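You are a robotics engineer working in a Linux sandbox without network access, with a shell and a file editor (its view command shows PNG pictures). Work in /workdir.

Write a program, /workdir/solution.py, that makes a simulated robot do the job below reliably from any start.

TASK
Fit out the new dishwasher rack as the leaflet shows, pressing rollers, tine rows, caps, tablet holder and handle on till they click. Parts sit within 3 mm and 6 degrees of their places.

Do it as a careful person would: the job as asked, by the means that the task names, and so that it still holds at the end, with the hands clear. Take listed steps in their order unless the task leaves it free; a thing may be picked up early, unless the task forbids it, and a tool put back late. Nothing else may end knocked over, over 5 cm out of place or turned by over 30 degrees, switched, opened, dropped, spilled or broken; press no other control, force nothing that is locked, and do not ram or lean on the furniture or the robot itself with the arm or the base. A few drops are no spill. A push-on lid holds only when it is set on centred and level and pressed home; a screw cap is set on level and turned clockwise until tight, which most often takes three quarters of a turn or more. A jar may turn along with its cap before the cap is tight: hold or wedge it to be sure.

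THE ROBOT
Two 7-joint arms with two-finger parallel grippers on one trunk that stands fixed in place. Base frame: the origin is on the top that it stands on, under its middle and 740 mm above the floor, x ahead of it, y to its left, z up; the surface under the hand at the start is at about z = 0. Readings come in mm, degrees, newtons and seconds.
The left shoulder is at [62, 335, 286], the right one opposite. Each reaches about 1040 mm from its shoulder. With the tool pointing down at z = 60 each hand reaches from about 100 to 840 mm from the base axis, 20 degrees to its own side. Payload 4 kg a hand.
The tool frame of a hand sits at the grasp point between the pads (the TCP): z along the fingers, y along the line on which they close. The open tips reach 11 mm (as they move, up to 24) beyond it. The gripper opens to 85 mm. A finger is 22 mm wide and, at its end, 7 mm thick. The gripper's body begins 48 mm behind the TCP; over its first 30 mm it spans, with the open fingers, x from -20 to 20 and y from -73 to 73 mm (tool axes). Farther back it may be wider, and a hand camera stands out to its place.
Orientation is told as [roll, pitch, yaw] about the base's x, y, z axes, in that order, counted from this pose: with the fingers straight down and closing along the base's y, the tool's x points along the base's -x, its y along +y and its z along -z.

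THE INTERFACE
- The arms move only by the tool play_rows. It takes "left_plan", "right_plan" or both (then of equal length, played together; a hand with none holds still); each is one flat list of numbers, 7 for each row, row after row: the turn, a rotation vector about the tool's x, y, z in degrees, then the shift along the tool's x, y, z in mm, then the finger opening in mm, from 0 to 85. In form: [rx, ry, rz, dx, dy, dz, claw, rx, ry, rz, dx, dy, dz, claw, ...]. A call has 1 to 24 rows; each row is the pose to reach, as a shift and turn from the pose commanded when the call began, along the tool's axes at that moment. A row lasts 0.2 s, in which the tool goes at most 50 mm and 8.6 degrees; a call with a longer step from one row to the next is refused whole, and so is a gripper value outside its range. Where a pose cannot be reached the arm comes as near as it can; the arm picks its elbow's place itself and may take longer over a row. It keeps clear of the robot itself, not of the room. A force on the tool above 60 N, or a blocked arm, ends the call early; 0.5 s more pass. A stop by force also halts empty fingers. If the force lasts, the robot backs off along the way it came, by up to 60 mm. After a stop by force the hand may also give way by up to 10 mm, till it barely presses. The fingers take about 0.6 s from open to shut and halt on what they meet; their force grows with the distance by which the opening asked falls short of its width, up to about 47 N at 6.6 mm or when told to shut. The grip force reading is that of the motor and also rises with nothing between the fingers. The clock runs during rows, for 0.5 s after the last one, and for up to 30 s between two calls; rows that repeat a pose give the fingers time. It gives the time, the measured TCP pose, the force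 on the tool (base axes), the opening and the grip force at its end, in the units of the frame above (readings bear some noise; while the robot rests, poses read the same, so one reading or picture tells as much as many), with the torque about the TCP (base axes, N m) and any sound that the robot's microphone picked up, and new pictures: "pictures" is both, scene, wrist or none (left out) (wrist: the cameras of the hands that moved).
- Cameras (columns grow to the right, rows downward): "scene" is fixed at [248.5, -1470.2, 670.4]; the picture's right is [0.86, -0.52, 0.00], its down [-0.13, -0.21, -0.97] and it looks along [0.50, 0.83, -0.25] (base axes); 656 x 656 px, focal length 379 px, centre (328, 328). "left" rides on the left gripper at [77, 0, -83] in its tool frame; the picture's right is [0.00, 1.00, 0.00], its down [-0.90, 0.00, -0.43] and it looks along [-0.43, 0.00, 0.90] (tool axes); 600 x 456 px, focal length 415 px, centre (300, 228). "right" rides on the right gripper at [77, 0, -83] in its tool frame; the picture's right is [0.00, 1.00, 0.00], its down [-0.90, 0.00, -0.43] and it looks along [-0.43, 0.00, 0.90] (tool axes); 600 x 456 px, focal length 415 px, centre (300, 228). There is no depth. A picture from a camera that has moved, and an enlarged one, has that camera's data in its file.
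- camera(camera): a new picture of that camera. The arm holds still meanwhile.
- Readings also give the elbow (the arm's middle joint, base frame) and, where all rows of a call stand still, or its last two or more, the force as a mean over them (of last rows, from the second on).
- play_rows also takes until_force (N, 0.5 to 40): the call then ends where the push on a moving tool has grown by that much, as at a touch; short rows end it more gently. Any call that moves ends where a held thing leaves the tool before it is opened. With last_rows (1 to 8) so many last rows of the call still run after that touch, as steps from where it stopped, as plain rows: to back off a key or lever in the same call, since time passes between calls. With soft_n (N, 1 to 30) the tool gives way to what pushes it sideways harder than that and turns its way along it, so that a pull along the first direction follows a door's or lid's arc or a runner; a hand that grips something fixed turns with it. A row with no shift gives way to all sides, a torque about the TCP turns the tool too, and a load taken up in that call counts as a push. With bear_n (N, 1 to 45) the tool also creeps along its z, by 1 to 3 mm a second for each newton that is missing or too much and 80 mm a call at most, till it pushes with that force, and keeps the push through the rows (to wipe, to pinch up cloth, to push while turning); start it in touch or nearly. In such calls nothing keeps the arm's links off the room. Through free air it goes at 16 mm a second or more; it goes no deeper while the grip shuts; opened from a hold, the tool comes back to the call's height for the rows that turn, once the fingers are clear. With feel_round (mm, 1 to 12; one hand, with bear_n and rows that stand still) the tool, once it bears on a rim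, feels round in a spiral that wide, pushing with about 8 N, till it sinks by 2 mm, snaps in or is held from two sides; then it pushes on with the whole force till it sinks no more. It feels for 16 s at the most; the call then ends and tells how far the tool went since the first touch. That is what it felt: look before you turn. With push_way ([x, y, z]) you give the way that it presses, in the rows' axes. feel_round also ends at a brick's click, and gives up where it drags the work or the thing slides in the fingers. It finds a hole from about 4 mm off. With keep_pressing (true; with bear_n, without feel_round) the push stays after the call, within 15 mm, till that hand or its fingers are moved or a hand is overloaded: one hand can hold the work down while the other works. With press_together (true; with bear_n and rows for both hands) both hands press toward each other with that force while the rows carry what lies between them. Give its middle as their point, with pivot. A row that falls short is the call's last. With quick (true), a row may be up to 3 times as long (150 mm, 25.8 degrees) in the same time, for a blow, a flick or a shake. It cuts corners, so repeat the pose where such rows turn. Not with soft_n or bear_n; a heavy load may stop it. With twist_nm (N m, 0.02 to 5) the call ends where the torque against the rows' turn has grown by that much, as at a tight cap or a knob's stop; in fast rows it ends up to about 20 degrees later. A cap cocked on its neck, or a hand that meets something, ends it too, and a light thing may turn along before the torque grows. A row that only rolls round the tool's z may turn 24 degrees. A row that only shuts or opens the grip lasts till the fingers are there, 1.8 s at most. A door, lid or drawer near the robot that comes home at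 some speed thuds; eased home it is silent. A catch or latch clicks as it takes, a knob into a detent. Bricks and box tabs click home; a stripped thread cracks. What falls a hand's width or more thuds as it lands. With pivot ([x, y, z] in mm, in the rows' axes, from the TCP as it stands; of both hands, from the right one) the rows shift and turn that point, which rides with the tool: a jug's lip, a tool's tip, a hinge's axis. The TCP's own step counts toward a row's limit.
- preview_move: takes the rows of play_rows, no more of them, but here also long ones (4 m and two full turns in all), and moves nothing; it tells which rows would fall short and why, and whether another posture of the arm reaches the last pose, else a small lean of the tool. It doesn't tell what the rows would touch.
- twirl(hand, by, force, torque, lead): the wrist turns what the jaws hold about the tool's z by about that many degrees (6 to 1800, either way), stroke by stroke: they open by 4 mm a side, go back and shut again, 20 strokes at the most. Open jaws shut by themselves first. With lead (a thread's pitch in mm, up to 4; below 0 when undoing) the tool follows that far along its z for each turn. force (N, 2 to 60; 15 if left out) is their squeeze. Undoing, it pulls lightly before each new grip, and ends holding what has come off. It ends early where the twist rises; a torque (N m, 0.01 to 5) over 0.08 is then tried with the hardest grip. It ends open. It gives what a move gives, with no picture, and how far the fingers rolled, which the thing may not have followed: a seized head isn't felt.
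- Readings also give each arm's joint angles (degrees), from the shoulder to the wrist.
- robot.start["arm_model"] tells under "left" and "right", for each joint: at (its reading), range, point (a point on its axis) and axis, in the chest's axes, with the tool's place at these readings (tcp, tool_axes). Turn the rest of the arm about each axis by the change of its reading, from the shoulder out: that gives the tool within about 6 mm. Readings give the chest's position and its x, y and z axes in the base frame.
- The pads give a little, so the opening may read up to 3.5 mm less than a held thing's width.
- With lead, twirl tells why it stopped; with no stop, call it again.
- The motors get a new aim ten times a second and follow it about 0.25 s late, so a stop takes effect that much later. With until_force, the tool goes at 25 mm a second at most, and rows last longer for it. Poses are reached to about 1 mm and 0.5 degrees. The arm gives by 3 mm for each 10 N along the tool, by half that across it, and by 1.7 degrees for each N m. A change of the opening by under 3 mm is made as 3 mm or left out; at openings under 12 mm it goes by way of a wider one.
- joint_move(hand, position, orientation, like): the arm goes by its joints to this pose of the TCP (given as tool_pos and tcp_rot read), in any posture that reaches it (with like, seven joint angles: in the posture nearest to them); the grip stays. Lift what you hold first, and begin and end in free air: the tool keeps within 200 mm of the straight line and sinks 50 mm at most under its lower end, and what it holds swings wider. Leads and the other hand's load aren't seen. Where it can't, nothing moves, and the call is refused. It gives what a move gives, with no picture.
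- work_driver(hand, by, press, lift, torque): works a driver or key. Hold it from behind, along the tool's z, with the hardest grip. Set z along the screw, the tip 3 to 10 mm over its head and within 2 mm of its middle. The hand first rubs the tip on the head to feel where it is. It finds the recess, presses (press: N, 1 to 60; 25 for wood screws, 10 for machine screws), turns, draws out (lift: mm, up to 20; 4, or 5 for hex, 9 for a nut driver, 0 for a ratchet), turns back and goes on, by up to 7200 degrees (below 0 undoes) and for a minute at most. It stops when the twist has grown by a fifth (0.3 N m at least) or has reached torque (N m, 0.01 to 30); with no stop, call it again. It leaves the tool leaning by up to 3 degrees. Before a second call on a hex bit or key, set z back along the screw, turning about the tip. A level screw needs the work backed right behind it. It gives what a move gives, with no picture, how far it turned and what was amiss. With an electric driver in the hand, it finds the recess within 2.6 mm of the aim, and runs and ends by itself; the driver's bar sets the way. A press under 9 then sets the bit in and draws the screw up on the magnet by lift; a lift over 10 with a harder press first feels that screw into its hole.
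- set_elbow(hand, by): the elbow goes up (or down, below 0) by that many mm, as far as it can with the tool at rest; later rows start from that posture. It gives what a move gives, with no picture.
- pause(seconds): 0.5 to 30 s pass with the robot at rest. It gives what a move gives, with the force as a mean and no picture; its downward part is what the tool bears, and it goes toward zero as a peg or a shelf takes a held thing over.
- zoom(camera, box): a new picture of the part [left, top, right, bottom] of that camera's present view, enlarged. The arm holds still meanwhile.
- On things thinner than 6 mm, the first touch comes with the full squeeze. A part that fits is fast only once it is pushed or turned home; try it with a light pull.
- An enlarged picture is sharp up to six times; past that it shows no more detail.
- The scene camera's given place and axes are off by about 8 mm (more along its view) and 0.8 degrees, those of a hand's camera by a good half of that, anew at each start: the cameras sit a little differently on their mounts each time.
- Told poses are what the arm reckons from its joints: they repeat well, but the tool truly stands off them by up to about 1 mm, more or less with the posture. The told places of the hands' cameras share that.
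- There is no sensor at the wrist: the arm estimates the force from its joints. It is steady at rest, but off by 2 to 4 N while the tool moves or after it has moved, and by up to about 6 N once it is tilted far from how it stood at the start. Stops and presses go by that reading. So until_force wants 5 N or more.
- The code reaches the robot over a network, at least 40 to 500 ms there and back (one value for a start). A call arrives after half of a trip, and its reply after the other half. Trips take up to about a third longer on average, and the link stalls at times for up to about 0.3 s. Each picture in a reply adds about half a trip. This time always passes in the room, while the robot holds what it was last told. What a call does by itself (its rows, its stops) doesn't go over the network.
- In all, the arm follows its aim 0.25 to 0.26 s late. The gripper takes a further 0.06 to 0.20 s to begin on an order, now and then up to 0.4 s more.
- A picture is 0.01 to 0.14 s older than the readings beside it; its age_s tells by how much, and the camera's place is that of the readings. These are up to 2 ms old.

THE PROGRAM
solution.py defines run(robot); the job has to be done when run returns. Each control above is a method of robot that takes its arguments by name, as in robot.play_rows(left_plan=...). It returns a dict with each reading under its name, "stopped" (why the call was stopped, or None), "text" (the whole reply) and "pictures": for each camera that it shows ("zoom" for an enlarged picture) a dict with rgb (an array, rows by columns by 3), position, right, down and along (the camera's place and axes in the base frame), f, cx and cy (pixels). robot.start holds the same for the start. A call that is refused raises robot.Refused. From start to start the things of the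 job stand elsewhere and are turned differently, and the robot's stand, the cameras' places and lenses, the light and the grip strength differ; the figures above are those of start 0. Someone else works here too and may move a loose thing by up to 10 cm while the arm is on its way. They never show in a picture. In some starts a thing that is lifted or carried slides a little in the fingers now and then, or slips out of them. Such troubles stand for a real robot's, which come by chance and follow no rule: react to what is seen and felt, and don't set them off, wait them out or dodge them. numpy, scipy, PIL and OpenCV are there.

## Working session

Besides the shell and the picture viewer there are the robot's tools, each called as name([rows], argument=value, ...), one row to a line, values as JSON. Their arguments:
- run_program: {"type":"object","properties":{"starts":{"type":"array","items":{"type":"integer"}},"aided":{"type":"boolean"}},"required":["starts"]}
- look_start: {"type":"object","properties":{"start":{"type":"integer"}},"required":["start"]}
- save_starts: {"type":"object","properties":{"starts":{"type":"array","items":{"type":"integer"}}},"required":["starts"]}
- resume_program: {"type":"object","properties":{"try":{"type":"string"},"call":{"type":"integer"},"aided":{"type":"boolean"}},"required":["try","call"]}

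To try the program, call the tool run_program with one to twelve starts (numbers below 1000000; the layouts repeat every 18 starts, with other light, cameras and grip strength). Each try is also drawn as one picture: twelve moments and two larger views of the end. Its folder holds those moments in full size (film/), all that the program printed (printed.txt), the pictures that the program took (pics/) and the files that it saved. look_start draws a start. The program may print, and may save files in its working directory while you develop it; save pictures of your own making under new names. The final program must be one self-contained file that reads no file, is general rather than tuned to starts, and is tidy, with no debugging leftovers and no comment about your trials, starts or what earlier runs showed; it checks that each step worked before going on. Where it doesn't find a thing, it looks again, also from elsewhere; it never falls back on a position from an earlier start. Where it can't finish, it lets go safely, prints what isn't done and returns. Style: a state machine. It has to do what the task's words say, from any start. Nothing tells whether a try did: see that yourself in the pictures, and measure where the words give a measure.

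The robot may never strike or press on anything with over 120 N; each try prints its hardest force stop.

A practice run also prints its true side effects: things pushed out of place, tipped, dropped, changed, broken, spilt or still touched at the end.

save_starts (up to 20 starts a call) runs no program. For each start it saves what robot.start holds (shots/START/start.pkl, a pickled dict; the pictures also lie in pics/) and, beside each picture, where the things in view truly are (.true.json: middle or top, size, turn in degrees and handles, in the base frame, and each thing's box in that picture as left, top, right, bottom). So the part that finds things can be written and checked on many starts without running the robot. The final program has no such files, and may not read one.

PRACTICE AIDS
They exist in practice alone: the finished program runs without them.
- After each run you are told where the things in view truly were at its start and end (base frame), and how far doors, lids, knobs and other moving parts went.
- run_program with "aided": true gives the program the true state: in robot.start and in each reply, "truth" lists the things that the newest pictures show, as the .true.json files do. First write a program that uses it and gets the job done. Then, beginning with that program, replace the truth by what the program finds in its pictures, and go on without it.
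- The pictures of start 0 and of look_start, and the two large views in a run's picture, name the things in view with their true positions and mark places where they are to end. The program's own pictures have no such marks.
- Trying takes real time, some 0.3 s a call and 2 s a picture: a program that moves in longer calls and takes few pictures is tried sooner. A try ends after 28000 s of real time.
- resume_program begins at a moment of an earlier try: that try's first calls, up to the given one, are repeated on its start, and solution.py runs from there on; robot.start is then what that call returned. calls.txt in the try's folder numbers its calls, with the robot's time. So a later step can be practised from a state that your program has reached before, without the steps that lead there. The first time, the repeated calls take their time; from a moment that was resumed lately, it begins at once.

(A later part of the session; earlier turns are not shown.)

run_program(starts=[112,113,114,115,116,117,118,119,120,121,122,123], aided=true)

```text
start 112: the program ran to its end; ended at 2795 s after 1398 calls; force stops 0; side effects: none; picture: runs/044_start112/film.png
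truly, at the start (base frame, mm): wire rack frame middle [517.0, 381.0, 44.0], turned 126.0 degrees; cutlery holder middle [667.0, 516.0, 35.0], turned 45.0 degrees; cutlery divider middle [726.0, 576.0, 45.0], turned 45.0 degrees; tine row middle [371.0, -10.0, 30.0], turned 45.0 degrees; tine row middle [334.0, 26.0, 30.0], turned 45.0 degrees; tine row middle [298.0, 63.0, 30.0], turned 45.0 degrees; tine row middle [237.0, 124.0, 12.0], turned 108.0 degrees; rack handle middle [339.0, 293.0, 9.0], turned -43.0 degrees; roller clip middle [767.0, 397.0, 21.0], turned 45.0 degrees; roller clip middle [806.0, 436.0, 21.0], turned 45.0 degrees; roller clip middle [845.0, 475.0, 21.0], turned 45.0 degrees; roller clip middle [884.0, 514.0, 21.0], turned 45.0 degrees; prong cap middle [467.0, 95.0, 11.0], turned -48.0 degrees; prong cap middle [318.0, 185.0, 11.0], turned -108.0 degrees; prong cap middle [482.0, 72.0, 11.0], turned -144.0 degrees; prong cap middle [415.0, 140.0, 11.0], turned -11.0 degrees
truly, at the end (base frame, mm): wire rack frame middle [518.0, 382.0, 44.0], turned 127.0 degrees; cutlery holder middle [433.0, 433.0, 41.0], turned -53.0 degrees; cutlery divider middle [432.0, 432.0, 55.0], turned 126.0 degrees; tine row middle [525.0, 332.0, 36.0], turned 127.0 degrees; tine row middle [561.0, 358.0, 36.0], turned 127.0 degrees; tine row middle [596.0, 384.0, 36.0], turned 127.0 degrees; tine row middle [490.0, 305.0, 36.0], turned -53.0 degrees; rack handle middle [600.0, 443.0, 63.0], turned 127.0 degrees; roller clip middle [660.0, 298.0, 19.0], turned 126.0 degrees; roller clip middle [554.0, 219.0, 19.0], turned 126.0 degrees; roller clip middle [478.0, 542.0, 19.0], turned -52.0 degrees; roller clip middle [372.0, 463.0, 19.0], turned -52.0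 degrees; prong cap middle [424.0, 330.0, 87.0], turned 155.0 degrees; prong cap middle [505.0, 221.0, 87.0], turned -99.0 degrees; prong cap middle [404.0, 357.0, 87.0], turned 162.0 degrees; prong cap middle [465.0, 275.0, 87.0], turned -130.0 degrees
fitted a roller clip
fitted a roller clip
fitted a roller clip
fitted a roller clip
fitted a tine row
fitted a tine row
fitted a tine row
fitted a tine row
fitted a prong cap
fitted a prong cap
fitted a prong cap
fitted a prong cap
fitted a prong cap
fitted a prong cap
fitted a tablet holder
fitted a cutlery holder
fitted a cutlery divider
fitted a handle
the rack is fitted out

start 113: the program ran to its end; ended at 2797 s after 1466 calls; force stops 0; side effects: none; picture: runs/044_start113/film.png
truly, at the start (base frame, mm): wire rack frame middle [499.0, 370.0, 44.0], turned -60.0 degrees; cutlery holder middle [650.0, 544.0, 35.0], turned 43.0 degrees; cutlery divider middle [711.0, 602.0, 45.0], turned 43.0 degrees; tine row middle [371.0, -10.0, 30.0], turned 45.0 degrees; tine row middle [334.0, 26.0, 30.0], turned 45.0 degrees; tine row middle [298.0, 63.0, 30.0], turned 45.0 degrees; tine row middle [230.0, 134.0, 13.0], turned 170.0 degrees; rack handle middle [143.0, 198.0, 9.0], turned -133.0 degrees; roller clip middle [747.0, 422.0, 21.0], turned 43.0 degrees; roller clip middle [787.0, 460.0, 21.0], turned 43.0 degrees; roller clip middle [827.0, 498.0, 21.0], turned 43.0 degrees; roller clip middle [896.0, 538.0, 13.0], turned -150.0 degrees; prong cap middle [385.0, 180.0, 11.0], turned 134.0 degrees; prong cap middle [474.0, 134.0, 7.0], turned -41.0 degrees; prong cap middle [424.0, 79.0, 11.0], turned -17.0 degrees; prong cap middle [312.0, 219.0, 11.0], turned 50.0 degrees
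truly, at the end (base frame, mm): wire rack frame middle [503.0, 374.0, 44.0], turned -62.0 degrees; cutlery holder middle [581.0, 311.0, 41.0], turned -62.0 degrees; cutlery divider middle [582.0, 310.0, 55.0], turned -62.0 degrees; tine row middle [464.0, 404.0, 36.0], turned -62.0 degrees; tine row middle [542.0, 446.0, 36.0], turned -62.0 degrees; tine row middle [425.0, 383.0, 36.0], turned -62.0 degrees; tine row middle [503.0, 425.0, 36.0], turned -62.0 degrees; rack handle middle [412.0, 325.0, 63.0], turned 118.0 degrees; roller clip middle [375.0, 477.0, 19.0], turned -62.0 degrees; roller clip middle [491.0, 540.0, 19.0], turned -62.0 degrees; roller clip middle [519.0, 210.0, 19.0], turned 120.0 degrees; roller clip middle [635.0, 272.0, 19.0], turned -62.0 degrees; prong cap middle [587.0, 442.0, 87.0], turned -109.0 degrees; prong cap middle [619.0, 382.0, 87.0], turned -91.0 degrees; prong cap middle [603.0, 412.0, 87.0], turned -122.0 degrees; prong cap middle [571.0, 472.0, 87.0], turned -152.0 degrees
fitted a roller clip
fitted a roller clip
fitted a roller clip
roller clip: no way to take it was found
fitted a roller clip
fitted a tine row
tine row: it slipped out
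fitted a tine row
fitted a tine row
fitted a tine row
fitted a prong cap
prong cap: no way to take it was found
fitted a prong cap
fitted a prong cap
fitted a prong cap
fitted a prong cap
prong cap: the fingers met something
fitted a prong cap
fitted a tablet holder
fitted a cutlery holder
fitted a cutlery divider
fitted a handle
the rack is fitted out

start 114: the program ran to its end; ended at 2388 s after 1307 calls; force stops 0; side effects: none; picture: runs/044_start114/film.png
truly, at the start (base frame, mm): wire rack frame middle [483.0, 329.0, 44.0], turned 123.0 degrees; cutlery holder middle [640.0, 540.0, 35.0], turned 46.0 degrees; cutlery divider middle [699.0, 600.0, 45.0], turned 46.0 degrees; tine row middle [365.0, 1.0, 30.0], turned 46.0 degrees; tine row middle [328.0, 37.0, 30.0], turned 46.0 degrees; tine row middle [290.0, 73.0, 30.0], turned 46.0 degrees; tine row middle [252.0, 109.0, 30.0], turned 46.0 degrees; rack handle middle [133.0, 210.0, 9.0], turned 6.0 degrees; roller clip middle [741.0, 423.0, 21.0], turned 46.0 degrees; roller clip middle [780.0, 462.0, 21.0], turned 46.0 degrees; roller clip middle [818.0, 501.0, 21.0], turned 46.0 degrees; roller clip middle [790.0, 587.0, 13.0], turned -60.0 degrees; prong cap middle [381.0, 172.0, 11.0], turned -96.0 degrees; prong cap middle [437.0, 65.0, 11.0], turned -19.0 degrees; prong cap middle [406.0, 108.0, 11.0], turned 28.0 degrees; prong cap middle [270.0, 255.0, 11.0], turned -50.0 degrees
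truly, at the end (base frame, mm): wire rack frame middle [484.0, 331.0, 44.0], turned 124.0 degrees; cutlery holder middle [402.0, 385.0, 41.0], turned -56.0 degrees; cutlery divider middle [401.0, 386.0, 55.0], turned 124.0 degrees; tine row middle [452.0, 255.0, 36.0], turned -56.0 degrees; tine row middle [489.0, 280.0, 36.0], turned 124.0 degrees; tine row middle [525.0, 304.0, 36.0], turned 124.0 degrees; tine row middle [562.0, 329.0, 36.0], turned 124.0 degrees; rack handle middle [569.0, 388.0, 63.0], turned 124.0 degrees; roller clip middle [621.0, 240.0, 19.0], turned 124.0 degrees; roller clip middle [512.0, 166.0, 19.0], turned 124.0 degrees; roller clip middle [452.0, 492.0, 19.0], turned -57.0 degrees; roller clip middle [343.0, 419.0, 19.0], turned 123.0 degrees; prong cap middle [407.0, 255.0, 87.0], turned 79.0 degrees; prong cap middle [369.0, 312.0, 87.0], turned 108.0 degrees; prong cap middle [388.0, 283.0, 87.0], turned 69.0 degrees; prong cap middle [444.0, 198.0, 87.0], turned 63.0 degrees
fitted a roller clip
fitted a roller clip
fitted a roller clip
fitted a roller clip
fitted a tine row
fitted a tine row
fitted a tine row
fitted a tine row
fitted a prong cap
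fitted a prong cap
fitted a prong cap
fitted a prong cap
fitted a prong cap
fitted a prong cap
fitted a tablet holder
fitted a cutlery holder
fitted a cutlery divider
fitted a handle
the rack is fitted out

start 115: the program ran to its end; ended at 2326 s after 1233 calls; force stops 0; side effects: none; picture: runs/044_start115/film.png
truly, at the start (base frame, mm): wire rack frame middle [459.0, 400.0, 44.0], turned 41.0 degrees; cutlery holder middle [663.0, 529.0, 35.0], turned 45.0 degrees; cutlery divider middle [722.0, 589.0, 45.0], turned 45.0 degrees; tine row middle [371.0, -10.0, 30.0], turned 45.0 degrees; tine row middle [334.0, 26.0, 30.0], turned 45.0 degrees; tine row middle [298.0, 63.0, 30.0], turned 45.0 degrees; tine row middle [261.0, 100.0, 30.0], turned 45.0 degrees; rack handle middle [198.0, 127.0, 15.0], turned 45.0 degrees; roller clip middle [764.0, 410.0, 21.0], turned 45.0 degrees; roller clip middle [802.0, 449.0, 21.0], turned 45.0 degrees; roller clip middle [841.0, 488.0, 21.0], turned 45.0 degrees; roller clip middle [965.0, 544.0, 9.0], turned 60.0 degrees; prong cap middle [460.0, 95.0, 11.0], turned 168.0 degrees; prong cap middle [423.0, 134.0, 11.0], turned -93.0 degrees; prong cap middle [272.0, 173.0, 11.0], turned -123.0 degrees; prong cap middle [450.0, 57.0, 11.0], turned -160.0 degrees
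truly, at the end (base frame, mm): wire rack frame middle [459.0, 401.0, 44.0], turned 41.0 degrees; cutlery holder middle [505.0, 490.0, 41.0], turned 41.0 degrees; cutlery divider middle [505.0, 490.0, 55.0], turned -140.0 degrees; tine row middle [380.0, 423.0, 36.0], turned -139.0 degrees; tine row middle [409.0, 390.0, 36.0], turned -139.0 degrees; tine row middle [437.0, 356.0, 36.0], turned -139.0 degrees; tine row middle [466.0, 323.0, 36.0], turned 41.0 degrees; rack handle middle [526.0, 322.0, 63.0], turned 41.0 degrees; roller clip middle [385.0, 253.0, 19.0], turned 40.0 degrees; roller clip middle [299.0, 353.0, 19.0], turned -141.0 degrees; roller clip middle [616.0, 451.0, 19.0], turned -138.0 degrees; roller clip middle [530.0, 551.0, 19.0], turned 40.0 degrees; prong cap middle [400.0, 490.0, 87.0], turned -65.0 degrees; prong cap middle [374.0, 468.0, 87.0], turned -34.0 degrees; prong cap middle [426.0, 512.0, 87.0], turned -66.0 degrees; tablet holder middle [567.0, 415.0, 24.0], turned 98.0 degrees
roller clip: it slid in the fingers
fitted a roller clip
roller clip: the fingers did not close on it
roller clip: it is not where it was seen
fitted a roller clip
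roller clip: it slid in the fingers
fitted a roller clip
fitted a roller clip
fitted a tine row
fitted a tine row
fitted a tine row
fitted a tine row
fitted a prong cap
fitted a prong cap
fitted a prong cap
fitted a prong cap
fitted a prong cap
fitted a prong cap
fitted a tablet holder
fitted a cutlery holder
fitted a cutlery divider
fitted a handle
the rack is fitted out

start 116: the program ran to its end; ended at 2800 s after 1285 calls; force stops 0; side effects: none; picture: runs/044_start116/film.png
truly, at the start (base frame, mm): wire rack frame middle [529.0, 311.0, 44.0], turned 124.0 degrees; cutlery holder middle [630.0, 514.0, 35.0], turned 49.0 degrees; cutlery divider middle [685.0, 577.0, 45.0], turned 49.0 degrees; tine row middle [366.0, 1.0, 30.0], turned 49.0 degrees; tine row middle [327.0, 35.0, 30.0], turned 49.0 degrees; tine row middle [287.0, 69.0, 30.0], turned 49.0 degrees; tine row middle [248.0, 103.0, 30.0], turned 49.0 degrees; rack handle middle [224.0, 138.0, 13.0], turned -119.0 degrees; roller clip middle [738.0, 402.0, 21.0], turned 49.0 degrees; roller clip middle [774.0, 443.0, 21.0], turned 49.0 degrees; roller clip middle [810.0, 485.0, 21.0], turned 49.0 degrees; roller clip middle [805.0, 707.0, 9.0], turned -109.0 degrees; prong cap middle [455.0, 107.0, 11.0], turned 151.0 degrees; prong cap middle [277.0, 189.0, 11.0], turned -106.0 degrees; prong cap middle [373.0, 175.0, 11.0], turned 6.0 degrees; prong cap middle [290.0, 232.0, 11.0], turned -61.0 degrees
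truly, at the end (base frame, mm): wire rack frame middle [532.0, 310.0, 44.0], turned 125.0 degrees; cutlery holder middle [449.0, 363.0, 41.0], turned -55.0 degrees; cutlery divider middle [448.0, 364.0, 55.0], turned 126.0 degrees; tine row middle [502.0, 234.0, 36.0], turned -55.0 degrees; tine row middle [538.0, 259.0, 36.0], turned 125.0 degrees; tine row middle [574.0, 284.0, 36.0], turned 125.0 degrees; tine row middle [610.0, 309.0, 36.0], turned 125.0 degrees; rack handle middle [616.0, 369.0, 63.0], turned -55.0 degrees; roller clip middle [672.0, 222.0, 19.0], turned 125.0 degrees; roller clip middle [563.0, 146.0, 19.0], turned 125.0 degrees; roller clip middle [497.0, 471.0, 19.0], turned -55.0 degrees; roller clip middle [389.0, 395.0, 19.0], turned 125.0 degrees; prong cap middle [418.0, 288.0, 87.0], turned 20.0 degrees; prong cap middle [457.0, 232.0, 87.0], turned 80.0 degrees; prong cap middle [437.0, 260.0, 87.0], turned 35.0 degrees; prong cap middle [476.0, 205.0, 87.0], turned 140.0 degrees
fitted a roller clip
fitted a roller clip
fitted a roller clip
fitted a roller clip
fitted a tine row
fitted a tine row
fitted a tine row
fitted a tine row
fitted a prong cap
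fitted a prong cap
fitted a prong cap
fitted a prong cap
fitted a prong cap
fitted a prong cap
fitted a tablet holder
fitted a cutlery holder
fitted a cutlery divider
fitted a handle
the rack is fitted out

start 117: the program ran to its end; ended at 2712 s after 1443 calls; force stops 0; side effects: none; picture: runs/044_start117/film.png
truly, at the start (base frame, mm): wire rack frame middle [452.0, 397.0, 44.0], turned 38.0 degrees; cutlery holder middle [663.0, 529.0, 35.0], turned 45.0 degrees; cutlery divider middle [723.0, 588.0, 45.0], turned 45.0 degrees; tine row middle [371.0, -11.0, 30.0], turned 45.0 degrees; tine row middle [334.0, 26.0, 30.0], turned 45.0 degrees; tine row middle [298.0, 63.0, 30.0], turned 45.0 degrees; tine row middle [261.0, 100.0, 30.0], turned 45.0 degrees; rack handle middle [198.0, 127.0, 15.0], turned 45.0 degrees; roller clip middle [764.0, 410.0, 21.0], turned 45.0 degrees; roller clip middle [803.0, 449.0, 21.0], turned 45.0 degrees; roller clip middle [841.0, 488.0, 21.0], turned 45.0 degrees; roller clip middle [908.0, 501.0, 13.0], turned 108.0 degrees; prong cap middle [450.0, 142.0, 7.0], turned 122.0 degrees; prong cap middle [277.0, 176.0, 11.0], turned 78.0 degrees; prong cap middle [378.0, 145.0, 14.0], turned 45.0 degrees; prong cap middle [397.0, 109.0, 11.0], turned -62.0 degrees
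truly, at the end (base frame, mm): wire rack frame middle [524.0, 333.0, 44.0], turned 36.0 degrees; cutlery holder middle [576.0, 417.0, 41.0], turned 36.0 degrees; cutlery divider middle [577.0, 418.0, 55.0], turned -144.0 degrees; tine row middle [448.0, 362.0, 36.0], turned -144.0 degrees; tine row middle [474.0, 326.0, 36.0], turned -144.0 degrees; tine row middle [499.0, 290.0, 36.0], turned 36.0 degrees; tine row middle [525.0, 255.0, 36.0], turned 36.0 degrees; rack handle middle [584.0, 249.0, 63.0], turned 36.0 degrees; roller clip middle [607.0, 477.0, 19.0], turned -144.0 degrees; roller clip middle [438.0, 192.0, 19.0], turned 36.0 degrees; roller clip middle [685.0, 370.0, 19.0], turned 35.0 degrees; prong cap middle [473.0, 427.0, 87.0], turned 124.0 degrees; prong cap middle [501.0, 447.0, 87.0], turned 126.0 degrees; prong cap middle [446.0, 407.0, 87.0], turned 96.0 degrees; tablet holder middle [634.0, 338.0, 24.0], turned -174.0 degrees; leaflet middle [250.0, 583.0, 133.0], turned 45.0 degrees
roller clip: the rack was not where it had been
roller clip: it slid in the fingers
fitted a roller clip
fitted a roller clip
fitted a roller clip
fitted a roller clip
fitted a tine row
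fitted a tine row
fitted a tine row
fitted a tine row
prong cap: no way to take it was found
prong cap: no way to take it was found
fitted a prong cap
fitted a prong cap
fitted a prong cap
fitted a prong cap
prong cap: the fingers met something
fitted a prong cap
fitted a prong cap
fitted a tablet holder
fitted a cutlery holder
fitted a cutlery divider
fitted a handle
the rack is fitted out

start 118: the program ran to its end; ended at 2684 s after 1348 calls; force stops 0; side effects: none; picture: runs/044_start118/film.png
truly, at the start (base frame, mm): wire rack frame middle [501.0, 337.0, 44.0], turned 49.0 degrees; cutlery holder middle [657.0, 528.0, 35.0], turned 46.0 degrees; cutlery divider middle [715.0, 589.0, 45.0], turned 46.0 degrees; tine row middle [371.0, -10.0, 30.0], turned 45.0 degrees; tine row middle [334.0, 26.0, 30.0], turned 45.0 degrees; tine row middle [298.0, 63.0, 30.0], turned 45.0 degrees; tine row middle [261.0, 100.0, 30.0], turned 45.0 degrees; rack handle middle [198.0, 127.0, 15.0], turned 45.0 degrees; roller clip middle [759.0, 411.0, 21.0], turned 46.0 degrees; roller clip middle [797.0, 451.0, 21.0], turned 46.0 degrees; roller clip middle [836.0, 490.0, 21.0], turned 46.0 degrees; roller clip middle [921.0, 595.0, 9.0], turned -102.0 degrees; prong cap middle [374.0, 141.0, 11.0], turned -139.0 degrees; prong cap middle [302.0, 196.0, 11.0], turned -101.0 degrees; prong cap middle [342.0, 154.0, 11.0], turned -31.0 degrees; prong cap middle [319.0, 240.0, 11.0], turned -154.0 degrees
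truly, at the end (base frame, mm): wire rack frame middle [500.0, 338.0, 44.0], turned 48.0 degrees; cutlery holder middle [533.0, 432.0, 41.0], turned 48.0 degrees; cutlery divider middle [534.0, 433.0, 55.0], turned 48.0 degrees; tine row middle [420.0, 349.0, 36.0], turned -132.0 degrees; tine row middle [453.0, 320.0, 36.0], turned 48.0 degrees; tine row middle [485.0, 291.0, 36.0], turned 48.0 degrees; tine row middle [518.0, 262.0, 36.0], turned 48.0 degrees; rack handle middle [577.0, 269.0, 63.0], turned 48.0 degrees; roller clip middle [447.0, 181.0, 19.0], turned 49.0 degrees; roller clip middle [349.0, 269.0, 19.0], turned 48.0 degrees; roller clip middle [649.0, 409.0, 19.0], turned -132.0 degrees; roller clip middle [550.0, 497.0, 19.0], turned 49.0 degrees; prong cap middle [453.0, 444.0, 87.0], turned 94.0 degrees; prong cap middle [408.0, 393.0, 87.0], turned -41.0 degrees; prong cap middle [430.0, 418.0, 87.0], turned -55.0 degrees; tablet holder middle [606.0, 367.0, 24.0], turned 11.0 degrees
fitted a roller clip
roller clip: it did not go on its seat
fitted a roller clip
roller clip: it slid in the fingers
fitted a roller clip
fitted a roller clip
fitted a tine row
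fitted a tine row
fitted a tine row
fitted a tine row
fitted a prong cap
fitted a prong cap
fitted a prong cap
fitted a prong cap
fitted a prong cap
fitted a prong cap
fitted a tablet holder
fitted a cutlery holder
cutlery divider: it did not go on its seat
fitted a cutlery divider
fitted a handle
the rack is fitted out

start 119: the program ran to its end; ended at 2642 s after 1397 calls; force stops 0; side effects: none; picture: runs/044_start119/film.png
truly, at the start (base frame, mm): wire rack frame middle [535.0, 329.0, 44.0], turned 142.0 degrees; cutlery holder middle [645.0, 532.0, 35.0], turned 40.0 degrees; cutlery divider middle [710.0, 585.0, 45.0], turned 40.0 degrees; tine row middle [371.0, -10.0, 30.0], turned 45.0 degrees; tine row middle [334.0, 26.0, 30.0], turned 45.0 degrees; tine row middle [298.0, 63.0, 30.0], turned 45.0 degrees; tine row middle [261.0, 100.0, 30.0], turned 45.0 degrees; rack handle middle [324.0, 297.0, 9.0], turned -25.0 degrees; roller clip middle [734.0, 404.0, 21.0], turned 40.0 degrees; roller clip middle [776.0, 439.0, 21.0], turned 40.0 degrees; roller clip middle [818.0, 474.0, 21.0], turned 40.0 degrees; roller clip middle [989.0, 564.0, 9.0], turned -176.0 degrees; prong cap middle [421.0, 131.0, 11.0], turned -81.0 degrees; prong cap middle [414.0, 110.0, 14.0], turned 45.0 degrees; prong cap middle [490.0, 71.0, 11.0], turned 142.0 degrees; prong cap middle [451.0, 111.0, 11.0], turned -140.0 degrees
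truly, at the end (base frame, mm): wire rack frame middle [538.0, 361.0, 44.0], turned 143.0 degrees; cutlery holder middle [442.0, 385.0, 41.0], turned 143.0 degrees; cutlery divider middle [443.0, 385.0, 55.0], turned -37.0 degrees; tine row middle [532.0, 279.0, 36.0], turned -37.0 degrees; tine row middle [559.0, 314.0, 36.0], turned 143.0 degrees; tine row middle [585.0, 349.0, 36.0], turned 143.0 degrees; tine row middle [612.0, 385.0, 36.0], turned 143.0 degrees; rack handle middle [599.0, 443.0, 63.0], turned 143.0 degrees; roller clip middle [697.0, 320.0, 19.0], turned 143.0 degrees; roller clip middle [618.0, 215.0, 19.0], turned 143.0 degrees; roller clip middle [455.0, 503.0, 19.0], turned -37.0 degrees; roller clip middle [375.0, 398.0, 19.0], turned 143.0 degrees; prong cap middle [517.0, 243.0, 87.0], turned 83.0 degrees; prong cap middle [571.0, 202.0, 87.0], turned 158.0 degrees; prong cap middle [544.0, 223.0, 87.0], turned 82.0 degrees; prong cap middle [435.0, 305.0, 87.0], turned 67.0 degrees
roller clip: the rack was not where it had been
fitted a roller clip
fitted a roller clip
fitted a roller clip
fitted a roller clip
fitted a tine row
fitted a tine row
fitted a tine row
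fitted a tine row
fitted a prong cap
fitted a prong cap
fitted a prong cap
fitted a prong cap
fitted a prong cap
fitted a prong cap
fitted a tablet holder
cutlery holder: the way was blocked
fitted a cutlery holder
fitted a cutlery divider
fitted a handle
the rack is fitted out

start 120: the program ran to its end; ended at 2892 s after 1390 calls; force stops 0; side effects: none; picture: runs/044_start120/film.png
truly, at the start (base frame, mm): wire rack frame middle [531.0, 337.0, 44.0], turned 115.0 degrees; cutlery holder middle [663.0, 529.0, 35.0], turned 45.0 degrees; cutlery divider middle [723.0, 588.0, 45.0], turned 45.0 degrees; tine row middle [391.0, -19.0, 30.0], turned 47.0 degrees; tine row middle [353.0, 17.0, 30.0], turned 47.0 degrees; tine row middle [119.0, 173.0, 9.0], turned 40.0 degrees; tine row middle [319.0, 58.0, 12.0], turned -144.0 degrees; rack handle middle [245.0, 114.0, 13.0], turned 42.0 degrees; roller clip middle [764.0, 410.0, 21.0], turned 45.0 degrees; roller clip middle [803.0, 449.0, 21.0], turned 45.0 degrees; roller clip middle [841.0, 488.0, 21.0], turned 45.0 degrees; roller clip middle [901.0, 558.0, 21.0], turned 120.0 degrees; prong cap middle [483.0, 93.0, 11.0], turned -50.0 degrees; prong cap middle [415.0, 132.0, 11.0], turned 108.0 degrees; prong cap middle [279.0, 304.0, 7.0], turned -116.0 degrees; prong cap middle [373.0, 134.0, 11.0], turned 0.0 degrees
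truly, at the end (base frame, mm): wire rack frame middle [531.0, 334.0, 44.0], turned 115.0 degrees; cutlery holder middle [459.0, 401.0, 41.0], turned -65.0 degrees; cutlery divider middle [459.0, 402.0, 55.0], turned 115.0 degrees; tine row middle [569.0, 302.0, 36.0], turned 115.0 degrees; tine row middle [608.0, 320.0, 36.0], turned 115.0 degrees; tine row middle [529.0, 283.0, 36.0], turned 115.0 degrees; tine row middle [489.0, 264.0, 36.0], turned -65.0 degrees; rack handle middle [625.0, 378.0, 63.0], turned 115.0 degrees; roller clip middle [654.0, 224.0, 19.0], turned 115.0 degrees; roller clip middle [534.0, 167.0, 19.0], turned 115.0 degrees; roller clip middle [525.0, 499.0, 19.0], turned -65.0 degrees; roller clip middle [405.0, 443.0, 19.0], turned 115.0 degrees; prong cap middle [415.0, 332.0, 87.0], turned 79.0 degrees; prong cap middle [429.0, 302.0, 87.0], turned 101.0 degrees; prong cap middle [487.0, 179.0, 87.0], turned -95.0 degrees; prong cap middle [444.0, 271.0, 87.0], turned -153.0 degrees
fitted a roller clip
fitted a roller clip
roller clip: it slid in the fingers
fitted a roller clip
fitted a roller clip
fitted a tine row
fitted a tine row
fitted a tine row
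fitted a tine row
fitted a prong cap
fitted a prong cap
fitted a prong cap
fitted a prong cap
fitted a prong cap
fitted a prong cap
fitted a tablet holder
cutlery holder: it slipped out
fitted a cutlery holder
fitted a cutlery divider
fitted a handle
the rack is fitted out

start 121: the program ran to its end; ended at 3090 s after 1503 calls; force stops 0; side effects: none; picture: runs/044_start121/film.png
truly, at the start (base frame, mm): wire rack frame middle [503.0, 353.0, 44.0], turned 45.0 degrees; cutlery holder middle [652.0, 539.0, 35.0], turned 45.0 degrees; cutlery divider middle [712.0, 598.0, 45.0], turned 45.0 degrees; tine row middle [371.0, -11.0, 30.0], turned 45.0 degrees; tine row middle [334.0, 26.0, 30.0], turned 45.0 degrees; tine row middle [298.0, 63.0, 30.0], turned 45.0 degrees; tine row middle [265.0, 117.0, 12.0], turned 39.0 degrees; rack handle middle [129.0, 220.0, 9.0], turned -154.0 degrees; roller clip middle [752.0, 420.0, 21.0], turned 45.0 degrees; roller clip middle [791.0, 458.0, 21.0], turned 45.0 degrees; roller clip middle [831.0, 497.0, 21.0], turned 45.0 degrees; roller clip middle [767.0, 707.0, 21.0], turned -11.0 degrees; prong cap middle [473.0, 71.0, 11.0], turned 74.0 degrees; prong cap middle [283.0, 247.0, 11.0], turned 78.0 degrees; prong cap middle [474.0, 24.0, 7.0], turned -135.0 degrees; prong cap middle [437.0, 99.0, 11.0], turned -49.0 degrees
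truly, at the end (base frame, mm): wire rack frame middle [503.0, 354.0, 44.0], turned 45.0 degrees; cutlery holder middle [541.0, 446.0, 41.0], turned 45.0 degrees; cutlery divider middle [542.0, 447.0, 55.0], turned 45.0 degrees; tine row middle [454.0, 339.0, 36.0], turned 45.0 degrees; tine row middle [485.0, 308.0, 36.0], turned 45.0 degrees; tine row middle [516.0, 277.0, 36.0], turned 45.0 degrees; tine row middle [423.0, 370.0, 36.0], turned -135.0 degrees; rack handle middle [576.0, 281.0, 63.0], turned 45.0 degrees; roller clip middle [441.0, 201.0, 19.0], turned 45.0 degrees; roller clip middle [347.0, 294.0, 19.0], turned 47.0 degrees; roller clip middle [655.0, 416.0, 19.0], turned 45.0 degrees; prong cap middle [437.0, 438.0, 87.0], turned -29.0 degrees; prong cap middle [365.0, 366.0, 87.0], turned -30.0 degrees; prong cap middle [461.0, 462.0, 87.0], turned 8.0 degrees; prong cap middle [413.0, 414.0, 87.0], turned -30.0 degrees; prong cap middle [341.0, 342.0, 87.0], turned 16.0 degrees
roller clip: the leaflet was not made out
roller clip: it slid in the fingers
fitted a roller clip
fitted a roller clip
roller clip: it is not where it was seen
fitted a roller clip
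fitted a roller clip
fitted a tine row
fitted a tine row
tine row: it slipped out
fitted a tine row
fitted a tine row
fitted a prong cap
fitted a prong cap
fitted a prong cap
fitted a prong cap
fitted a prong cap
fitted a prong cap
fitted a tablet holder
fitted a cutlery holder
fitted a cutlery divider
handle: it has moved
handle: it has moved
handle: it has moved
handle: it has moved
handle: the way was blocked
fitted a handle
the rack is fitted out

start 122: the program ran to its end; ended at 2578 s after 1245 calls; force stops 0; side effects: none; picture: runs/044_start122/film.png
truly, at the start (base frame, mm): wire rack frame middle [469.0, 400.0, 44.0], turned 45.0 degrees; cutlery holder middle [663.0, 529.0, 35.0], turned 45.0 degrees; cutlery divider middle [722.0, 589.0, 45.0], turned 45.0 degrees; tine row middle [363.0, -4.0, 30.0], turned 46.0 degrees; tine row middle [325.0, 33.0, 30.0], turned 46.0 degrees; tine row middle [288.0, 69.0, 30.0], turned 46.0 degrees; tine row middle [228.0, 103.0, 12.0], turned -119.0 degrees; rack handle middle [187.0, 132.0, 15.0], turned 46.0 degrees; roller clip middle [764.0, 410.0, 21.0], turned 45.0 degrees; roller clip middle [802.0, 449.0, 21.0], turned 45.0 degrees; roller clip middle [841.0, 488.0, 21.0], turned 45.0 degrees; roller clip middle [755.0, 708.0, 21.0], turned -11.0 degrees; prong cap middle [475.0, 85.0, 11.0], turned -66.0 degrees; prong cap middle [445.0, 51.0, 11.0], turned -118.0 degrees; prong cap middle [367.0, 152.0, 14.0], turned 46.0 degrees; prong cap middle [435.0, 90.0, 11.0], turned -58.0 degrees
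truly, at the end (base frame, mm): wire rack frame middle [469.0, 400.0, 44.0], turned 45.0 degrees; cutlery holder middle [508.0, 492.0, 41.0], turned 45.0 degrees; cutlery divider middle [509.0, 493.0, 55.0], turned 45.0 degrees; tine row middle [420.0, 386.0, 36.0], turned -135.0 degrees; tine row middle [451.0, 354.0, 36.0], turned 45.0 degrees; tine row middle [482.0, 323.0, 36.0], turned 45.0 degrees; tine row middle [389.0, 417.0, 36.0], turned -135.0 degrees; rack handle middle [542.0, 327.0, 63.0], turned 45.0 degrees; roller clip middle [313.0, 342.0, 19.0], turned -135.0 degrees; roller clip middle [530.0, 555.0, 19.0], turned -136.0 degrees; roller clip middle [622.0, 461.0, 19.0], turned -136.0 degrees; prong cap middle [429.0, 509.0, 87.0], turned 15.0 degrees; prong cap middle [405.0, 485.0, 87.0], turned -45.0 degrees; prong cap middle [381.0, 461.0, 87.0], turned -21.0 degrees; tablet holder middle [577.0, 422.0, 24.0], turned -165.0 degrees; leaflet middle [273.0, 564.0, 133.0], turned 48.0 degrees
fitted a roller clip
roller clip: the fingers did not close on it
roller clip: it is not where it was seen
fitted a roller clip
fitted a roller clip
fitted a roller clip
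fitted a tine row
fitted a tine row
fitted a tine row
tine row: it slid in the fingers
tine row: it slipped out
fitted a tine row
fitted a prong cap
fitted a prong cap
fitted a prong cap
fitted a prong cap
fitted a prong cap
fitted a prong cap
fitted a tablet holder
fitted a cutlery holder
fitted a cutlery divider
fitted a handle
the rack is fitted out

start 123: the program ran to its end; ended at 2401 s after 1245 calls; force stops 0; side effects: none; picture: runs/044_start123/film.png
truly, at the start (base frame, mm): wire rack frame middle [465.0, 382.0, 44.0], turned 52.0 degrees; cutlery holder middle [663.0, 529.0, 35.0], turned 45.0 degrees; cutlery divider middle [722.0, 589.0, 45.0], turned 45.0 degrees; tine row middle [371.0, -10.0, 30.0], turned 45.0 degrees; tine row middle [334.0, 26.0, 30.0], turned 45.0 degrees; tine row middle [298.0, 63.0, 30.0], turned 45.0 degrees; tine row middle [261.0, 100.0, 30.0], turned 45.0 degrees; rack handle middle [118.0, 202.0, 9.0], turned 150.0 degrees; roller clip middle [764.0, 410.0, 21.0], turned 45.0 degrees; roller clip middle [802.0, 449.0, 21.0], turned 45.0 degrees; roller clip middle [841.0, 488.0, 21.0], turned 45.0 degrees; roller clip middle [842.0, 686.0, 9.0], turned -144.0 degrees; prong cap middle [373.0, 185.0, 11.0], turned -136.0 degrees; prong cap middle [422.0, 12.0, 11.0], turned -172.0 degrees; prong cap middle [351.0, 160.0, 11.0], turned -42.0 degrees; prong cap middle [408.0, 123.0, 11.0], turned -151.0 degrees
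truly, at the end (base frame, mm): wire rack frame middle [464.0, 379.0, 44.0], turned 53.0 degrees; cutlery holder middle [489.0, 476.0, 41.0], turned 53.0 degrees; cutlery divider middle [489.0, 477.0, 55.0], turned 54.0 degrees; tine row middle [382.0, 384.0, 36.0], turned -127.0 degrees; tine row middle [418.0, 358.0, 36.0], turned 53.0 degrees; tine row middle [453.0, 331.0, 36.0], turned 53.0 degrees; tine row middle [488.0, 305.0, 36.0], turned 53.0 degrees; rack handle middle [546.0, 318.0, 63.0], turned 53.0 degrees; roller clip middle [424.0, 219.0, 19.0], turned 53.0 degrees; roller clip middle [318.0, 298.0, 19.0], turned -128.0 degrees; roller clip middle [606.0, 463.0, 19.0], turned -127.0 degrees; tablet holder middle [567.0, 417.0, 24.0], turned -139.0 degrees; parts tray middle [312.0, 91.0, 6.0], turned 45.0 degrees; leaflet middle [251.0, 569.0, 133.0], turned 43.0 degrees
roller clip: it has moved
fitted a roller clip
fitted a roller clip
roller clip: it slid in the fingers
fitted a roller clip
fitted a roller clip
fitted a tine row
fitted a tine row
fitted a tine row
fitted a tine row
fitted a prong cap
fitted a prong cap
fitted a prong cap
fitted a prong cap
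fitted a prong cap
fitted a prong cap
fitted a tablet holder
fitted a cutlery holder
fitted a cutlery divider
fitted a handle
the rack is fitted out
```

```bash
cd /workdir; grep "SPILL\|SLID\|MISSED" runs/044_start*/log.txt | sed 's/runs.044_start//; s/.log.txt//' | cut -c1-170 | head -70
```

```text
112:   MISSED prong cap before [-105.  -142.6   34.6] after [-105.  -142.5   34.6] tilt 90 mine 89
112:   MISSED prong cap before [-20.7  25.2  44.1] after [-21.1  24.7  43.8] tilt 0 mine 0
112:   MISSED prong cap before [-19.5  28.5  19.1] after [-19.8  28.1  18.8] tilt 0 mine 0
112:   MISSED prong cap before [-20.1  28.    1.1] after [-20.4  27.6   0.9] tilt 0 mine 0
112:   SPILL prong cap own 0 foreign 0 sup 0.46>0.67 n 5>11 [-2.6 -0.3  2.9  0.4  3.  -3.7]
112:   SPILL prong cap own 0 foreign 0 sup 0.62>0.85 n 20>23 [ 2.  -0.6  2.7  0.6 10.5  2.2]
112:   MISSED prong cap before [-19.8  28.8  42.7] after [-19.7  29.3  43.3] tilt 0 mine 1
112:   SPILL prong cap own 0 foreign 0 sup 0.61>0.77 n 19>23 [ 1.9 -0.5  2.7  0.5 10.   1.9]
112:   MISSED prong cap before [-20.5  27.4  18.8] after [-20.3  27.9  19.4] tilt 0 mine 0
112:   MISSED prong cap before [-21.   27.8   0.1] after [-20.8  28.3   0.8] tilt 0 mine 1
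112:   MISSED roller clip before [ 33.2 -50.   65.1] after [ 33.3 -50.2  66.6] tilt 0 mine 2
112:   SPILL tablet holder own 0 foreign 0 sup 0.76>0.91 n 50>50 [-2.1 -0.4 -1.2  0.3 -6.4  1. ]
112:   MISSED roller clip before [ 33.1 -49.6  19.7] after [ 33.3 -49.8  21.3] tilt 0 mine 0
112:   MISSED roller clip before [ 32.4 -49.2  10.7] after [ 32.6 -49.4  12.2] tilt 0 mine 0
113:   SPILL roller clip own 15 foreign 2 sup 0.55>0.81 n 78>61 [-0.1 -0.7 -1.7  1.7 -2.2 -1.2]
113:   SLID roller clip before [-0.1  0.7 -2.4] after [-0.1  1.  -0.5] tilt 1 mine 3
113:   SPILL roller clip own 0 foreign 0 sup 0.77>0.91 n 78>49 [-1.3  0.1 -0.2 -0.3 -4.4 -0.4]
113:   MISSED tine row before [ 0.1 -0.3  5.7] after [-0.4  0.2  4.9] tilt 1 mine 0
113:   MISSED tine row before [-0.8 -0.3  6. ] after [-1.4  0.3  5.1] tilt 0 mine 1
113:   MISSED tine row before [-0.  -0.5  6.1] after [-0.6 -0.1  4.8] tilt 0 mine 0
113:   MISSED prong cap before [-113.2  -79.7   35.7] after [-112.9  -79.4   35.5] tilt 90 mine 90
113:   SPILL prong cap own 0 foreign 0 sup 0.70>0.88 n 23>22 [ 1.1 -0.1  1.5  0.   5.6  0.1]
113:   MISSED roller clip before [ 47.7  -8.2 103.2] after [ 47.5  -8.3 103.4] tilt 0 mine 1
113:   SPILL prong cap own 0 foreign 0 sup 0.74>0.87 n 23>22 [ 1.1 -0.1  1.5  0.1  5.6  0.2]
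113:   MISSED roller clip before [47.1 -7.7 86.5] after [46.9 -7.7 86.7] tilt 0 mine 0
113:   MISSED cutlery holder before [  91.9 -114.4   10.6] after [  91.8 -114.4   10.2] tilt 0 mine 88
113:   MISSED tine row before [12.6 56.1 89.8] after [12.8 55.9 90. ] tilt 0 mine 0
113:   MISSED tine row before [13.1 55.9 68.9] after [13.3 55.8 69.1] tilt 0 mine 1
113:   MISSED tine row before [12.3 55.7 51.2] after [12.5 55.5 51.4] tilt 0 mine 0
113:   SPILL prong cap own 0 foreign 0 sup 0.74>0.88 n 23>21 [ 0.9 -0.   1.9 -0.1  6.  -0.2]
113:   SPILL prong cap own 0 foreign 0 sup 0.69>0.86 n 23>21 [ 0.9 -0.   2.1 -0.1  6.3 -0.1]
113:   MISSED roller clip before [-24.9  54.8  64.7] after [-24.8  54.2  65.6] tilt 0 mine 1
113:   MISSED roller clip before [-25.2  54.8  20.1] after [-25.2  54.2  20.9] tilt 0 mine 0
113:   MISSED roller clip before [-25.3  54.6  11.2] after [-25.3  54.1  12.1] tilt 0 mine 0
114:   SPILL prong cap own 0 foreign 0 sup 0.66>0.84 n 19>23 [ 2.  -0.2  3.3  0.1 11.4  0.5]
114:   MISSED roller clip before [-48.    4.7 103.8] after [-48.2   4.4 104.4] tilt 0 mine 2
114:   SPILL prong cap own 0 foreign 0 sup 0.73>0.85 n 19>24 [ 2.1 -0.   3.4  0.  11.9  0. ]
114:   MISSED roller clip before [-48.4   4.   85.5] after [-48.5   3.7  86.3] tilt 0 mine 0
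114:   MISSED roller clip before [-47.9   4.2  68.4] after [-48.    3.9  69.2] tilt 0 mine 0
114:   SPILL prong cap own 0 foreign 0 sup 0.70>0.84 n 19>24 [ 2.1  0.2  3.  -0.2 11.3 -0.7]
114:   MISSED cutlery holder before [ 102.  -111.1   10.9] after [ 102.3 -110.9   11.1] tilt 0 mine 89
114:   MISSED prong cap before [-18.3  29.1  44.5] after [-18.3  29.   44.5] tilt 0 mine 2
114:   MISSED prong cap before [-18.3  28.3  19.1] after [-18.4  28.2  19. ] tilt 0 mine 0
114:   MISSED prong cap before [-18.3  28.9   1.1] after [-18.5  28.7   1.1] tilt 0 mine 1
114:   SPILL prong cap own 0 foreign 0 sup 0.73>0.88 n 22>23 [ 1.4 -0.1  0.8  0.1  5.4  0.3]
114:   SPILL prong cap own 0 foreign 0 sup 0.77>0.89 n 22>24 [ 1.4 -0.1  0.8  0.1  5.3  0.6]
114:   MISSED roller clip before [ 31.2 -51.4  65.9] after [ 31.  -51.7  66.7] tilt 0 mine 0
114:   MISSED roller clip before [ 31.1 -51.6  20.5] after [ 31.  -52.1  21.3] tilt 0 mine 0
114:   MISSED roller clip before [ 30.3 -51.1   9.8] after [ 30.2 -51.5  10.6] tilt 0 mine 1
115:   SPILL roller clip own 22 foreign 11 sup 0.59>0.78 n 161>170 [ 1.1 -1.1 -2.4  3.4 -0.8  1.6]
115:   SLID roller clip before [ 0.1 -0.2 -2.4] after [-0.8 -0.6  0.1] tilt 6 mine 6
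115:   SPILL roller clip own 0 foreign 0 sup 0.76>0.87 n 76>80 [-1.   0.1 -0.4 -0.1 -4.6  1.5]
115:   SPILL roller clip own 35 foreign 35 sup 0.64>0.74 n 109>106 [ 2.7 -0.3 -0.1  0.9  4.4  0.2]
115:   SLID roller clip before [ 0.4 -0.  -0.9] after [-0.7 -1.   1.1] tilt 1 mine 3
115:   SPILL roller clip own 0 foreign 8 sup 0.67>0.81 n 108>111 [ 1.5 -0.2 -1.4  0.2  1.2  1.5]
115:   MISSED tine row before [-0.4 -0.3  4.3] after [-0.1  0.2  3.6] tilt 1 mine 1
115:   MISSED tine row before [0.5 0.3 5. ] after [0.8 0.8 4.1] tilt 1 mine 0
115:   MISSED prong cap before [-141.5  -56.9   35.9] after [-141.   -57.    35.5] tilt 90 mine 90
115:   MISSED roller clip before [ -2.6  48.2 105.3] after [ -2.7  48.4 104.7] tilt 0 mine 1
115:   MISSED roller clip before [-2.  48.5 87.3] after [-2.  48.8 86.7] tilt 0 mine 0
115:   SPILL prong cap own 0 foreign 0 sup 0.69>0.86 n 21>20 [ 1.7  0.   2.  -0.1  8.2 -0.2]
115:   SPILL prong cap own 0 foreign 0 sup 0.73>0.84 n 18>19 [-4.3 -0.2  5.1 -0.2 10.5  2.4]
115:   SPILL prong cap own 0 foreign 0 sup 0.74>0.88 n 23>24 [ 1.7  0.2  2.2 -0.3  8.6 -0.9]
115:   MISSED roller clip before [-47.8 -35.6  64.7] after [-46.9 -35.6  65.3] tilt 0 mine 0
115:   MISSED roller clip before [-49.1 -36.4  20.6] after [-48.1 -36.5  21.2] tilt 0 mine 0
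115:   MISSED roller clip before [-47.8 -36.1  11.1] after [-46.9 -36.2  11.6] tilt 0 mine 1
116:   MISSED tine row before [120.9 109.3  10.4] after [121.  108.8  10.3] tilt 0 mine 90
116:   MISSED roller clip before [-47.2   3.9 104.4] after [-47.3   3.6 104.4] tilt 0 mine 1
116:   MISSED roller clip before [-46.9   4.3  86.2] after [-47.    4.   86.2] tilt 0 mine 0
116:   MISSED roller clip before [-48.2   2.9  69.2] after [-48.1   2.8  69.4] tilt 0 mine 1
```

```bash
cd /workdir && grep -n -B14 -A8 "way was blocked" runs/044_start119/log.txt | cut -c1-220; echo; grep -n -B12 -A3 "way was blocked" runs/044_start121/log.txt | cut -c1-220
```

```text
1988-== inspect  #1176 t=2196 cpu=217
1989-    #1177 join  n=0 p[590.8 526.7 125. ] F[-0.1  2.3  0. ] w85.3/0 
1990-    #1178 join  n=0 p[647.9 587.9 139.6] F[-1.1 -0.4 -0.1] w85.3/0 
1991-    #1179 play {'until_force': 7.0} n=3 p[647.9 587.8 132.3] F[-1.5  1.7 -0.3] w85.3/0 
1992-    #1180 camera
1993-    #1181 play  n=2 p[647.4 587.6 142.1] F[-0.7  2.4  0.9] w85.3/0 
1994-    #1182 join  n=0 p[738.8 505.6 142.5] F[-0.2  2.7  1.1] w85.3/0 
1995-    #1183 join  n=0 p[751.9 454.2 143.1] F[ 1.5  3.1 -0.2] w85.3/0 
1996-    #1184 join  n=0 p[689.1 449.1 147.9] F[ 3.4  2.6 -1.5] w85.3/0 
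1997-    #1185 join  n=0 p[581.4 478.4 151.6] F[ 5.1  1.5 -2. ] w85.3/0 
1998-    #1186 play {'until_force': 7.0} n=10 p[581.5 479.  111.2] F[-0.5  2.   2.1] w85.3/0 {'stopped': "stopped in row 10 (left hand): the force on the tool changed by as much as was asked; the commanded pose now lies 
1999-   truth cutlery holder [ 0.3  0.1 -0.7] 0 mine 1 [4.0, 66.0]
2000-== back_off  #1186 t=2220 cpu=218
2001-    #1187 play  n=4 p[581.3 479.1 140.9] F[ 1.9  2.9 -1. ] w85.3/0 
2002:>>> cutlery holder: the way was blocked
2003-    #1188 play  n=2 p[581.7 479.  149.5] F[ 2.3  1.3 -3. ] w85.3/0 
2004-    #1189 join  n=0 p[672.2 419.6 150.8] F[ 1.4  1.3 -0.8] w85.3/0 
2005-    #1190 join  n=0 p[676.1 423.9 186.2] F[ 0.3  2.3 -0.6] w85.3/0 
2006-    #1191 join  n=0 p[593.5 508.8 244.1] F[ 0.7  1.1 -0.1] w85.3/0 
2007-    #1192 camera
2008-    #1193 join  n=0 p[552.9 494.2 230.8] F[-0.3  0.7  0.1] w85.3/0 
2009-    #1194 join  n=0 p[507.6 432.5 230.8] F[1.3 1.3 0.9] w85.3/0 
2010-    #1195 camera

2514-    #1411 play  n=2 p[333.8  30.1  20.5] F[-1.4  0.6 -2. ] w85.1/0 
2515-    #1412 play  n=1 p[333.7  30.2  20.7] F[-1.3  0.7 -0.9] w84.7/35 
2516-    #1413 play {'until_force': 15.0} n=5 p[333.9  29.8  35.8] F[-2.5  0.7 -2.5] w84.7/35 
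2517-== carry  #1413 t=2930 cpu=330
2518-    #1414 play  n=4 p[333.8  30.3 128.1] F[-2.5  0.6 -2.6] w84.7/35 
2519-    #1416 play  n=10 p[530.4 229.9 135.9] F[-2.2 -0.2 -2. ] w84.7/36 
2520-    #1418 play  n=10 p[558.5 413.1 151.5] F[-0.3  1.  -0.1] w84.7/35 
2521-    #1420 play  n=10 p[569.2 448.6 155.7] F[-1.6  1.  -0.5] w84.7/35 {'left hand out of reach, approached as far as the arm can': 'row 5 (row 5: joint 7 at its end (1 is at the shoulder); short by 7.0 mm and 5.0 deg
2522-      LINK 89 j[  28.    70.1  102.   104.1   94.8  -95.1 -175.3]
2523-== back_off  #1420 t=2939 cpu=330
2524-    #1421 play  n=4 p[569.2 446.1 164.8] F[-1.   1.7 -1.9] w84.7/36 {'left hand out of reach, approached as far as the arm can': 'row 2 (row 2: joint 7 at its end (1 is at the shoulder); short by 11.0 mm and 1.0 deg
2525-      LINK 88 j[  27.9   70.9  104.5  103.    94.8  -98.1 -175.5]
2526:>>> handle: the way was blocked
2527-    #1422 join  n=0 p[709.6 569.8 210.6] F[-2.2  2.4 -3.4] w84.7/36 
2528-      LINK 89 j[  17.4   54.4   74.4   99.9   74.5  -54.5 -134.1]
2529-    #1423 join  n=0 p[730.7 691.6 261.8] F[-0.6  2.2 -2.4] w84.7/35 
```

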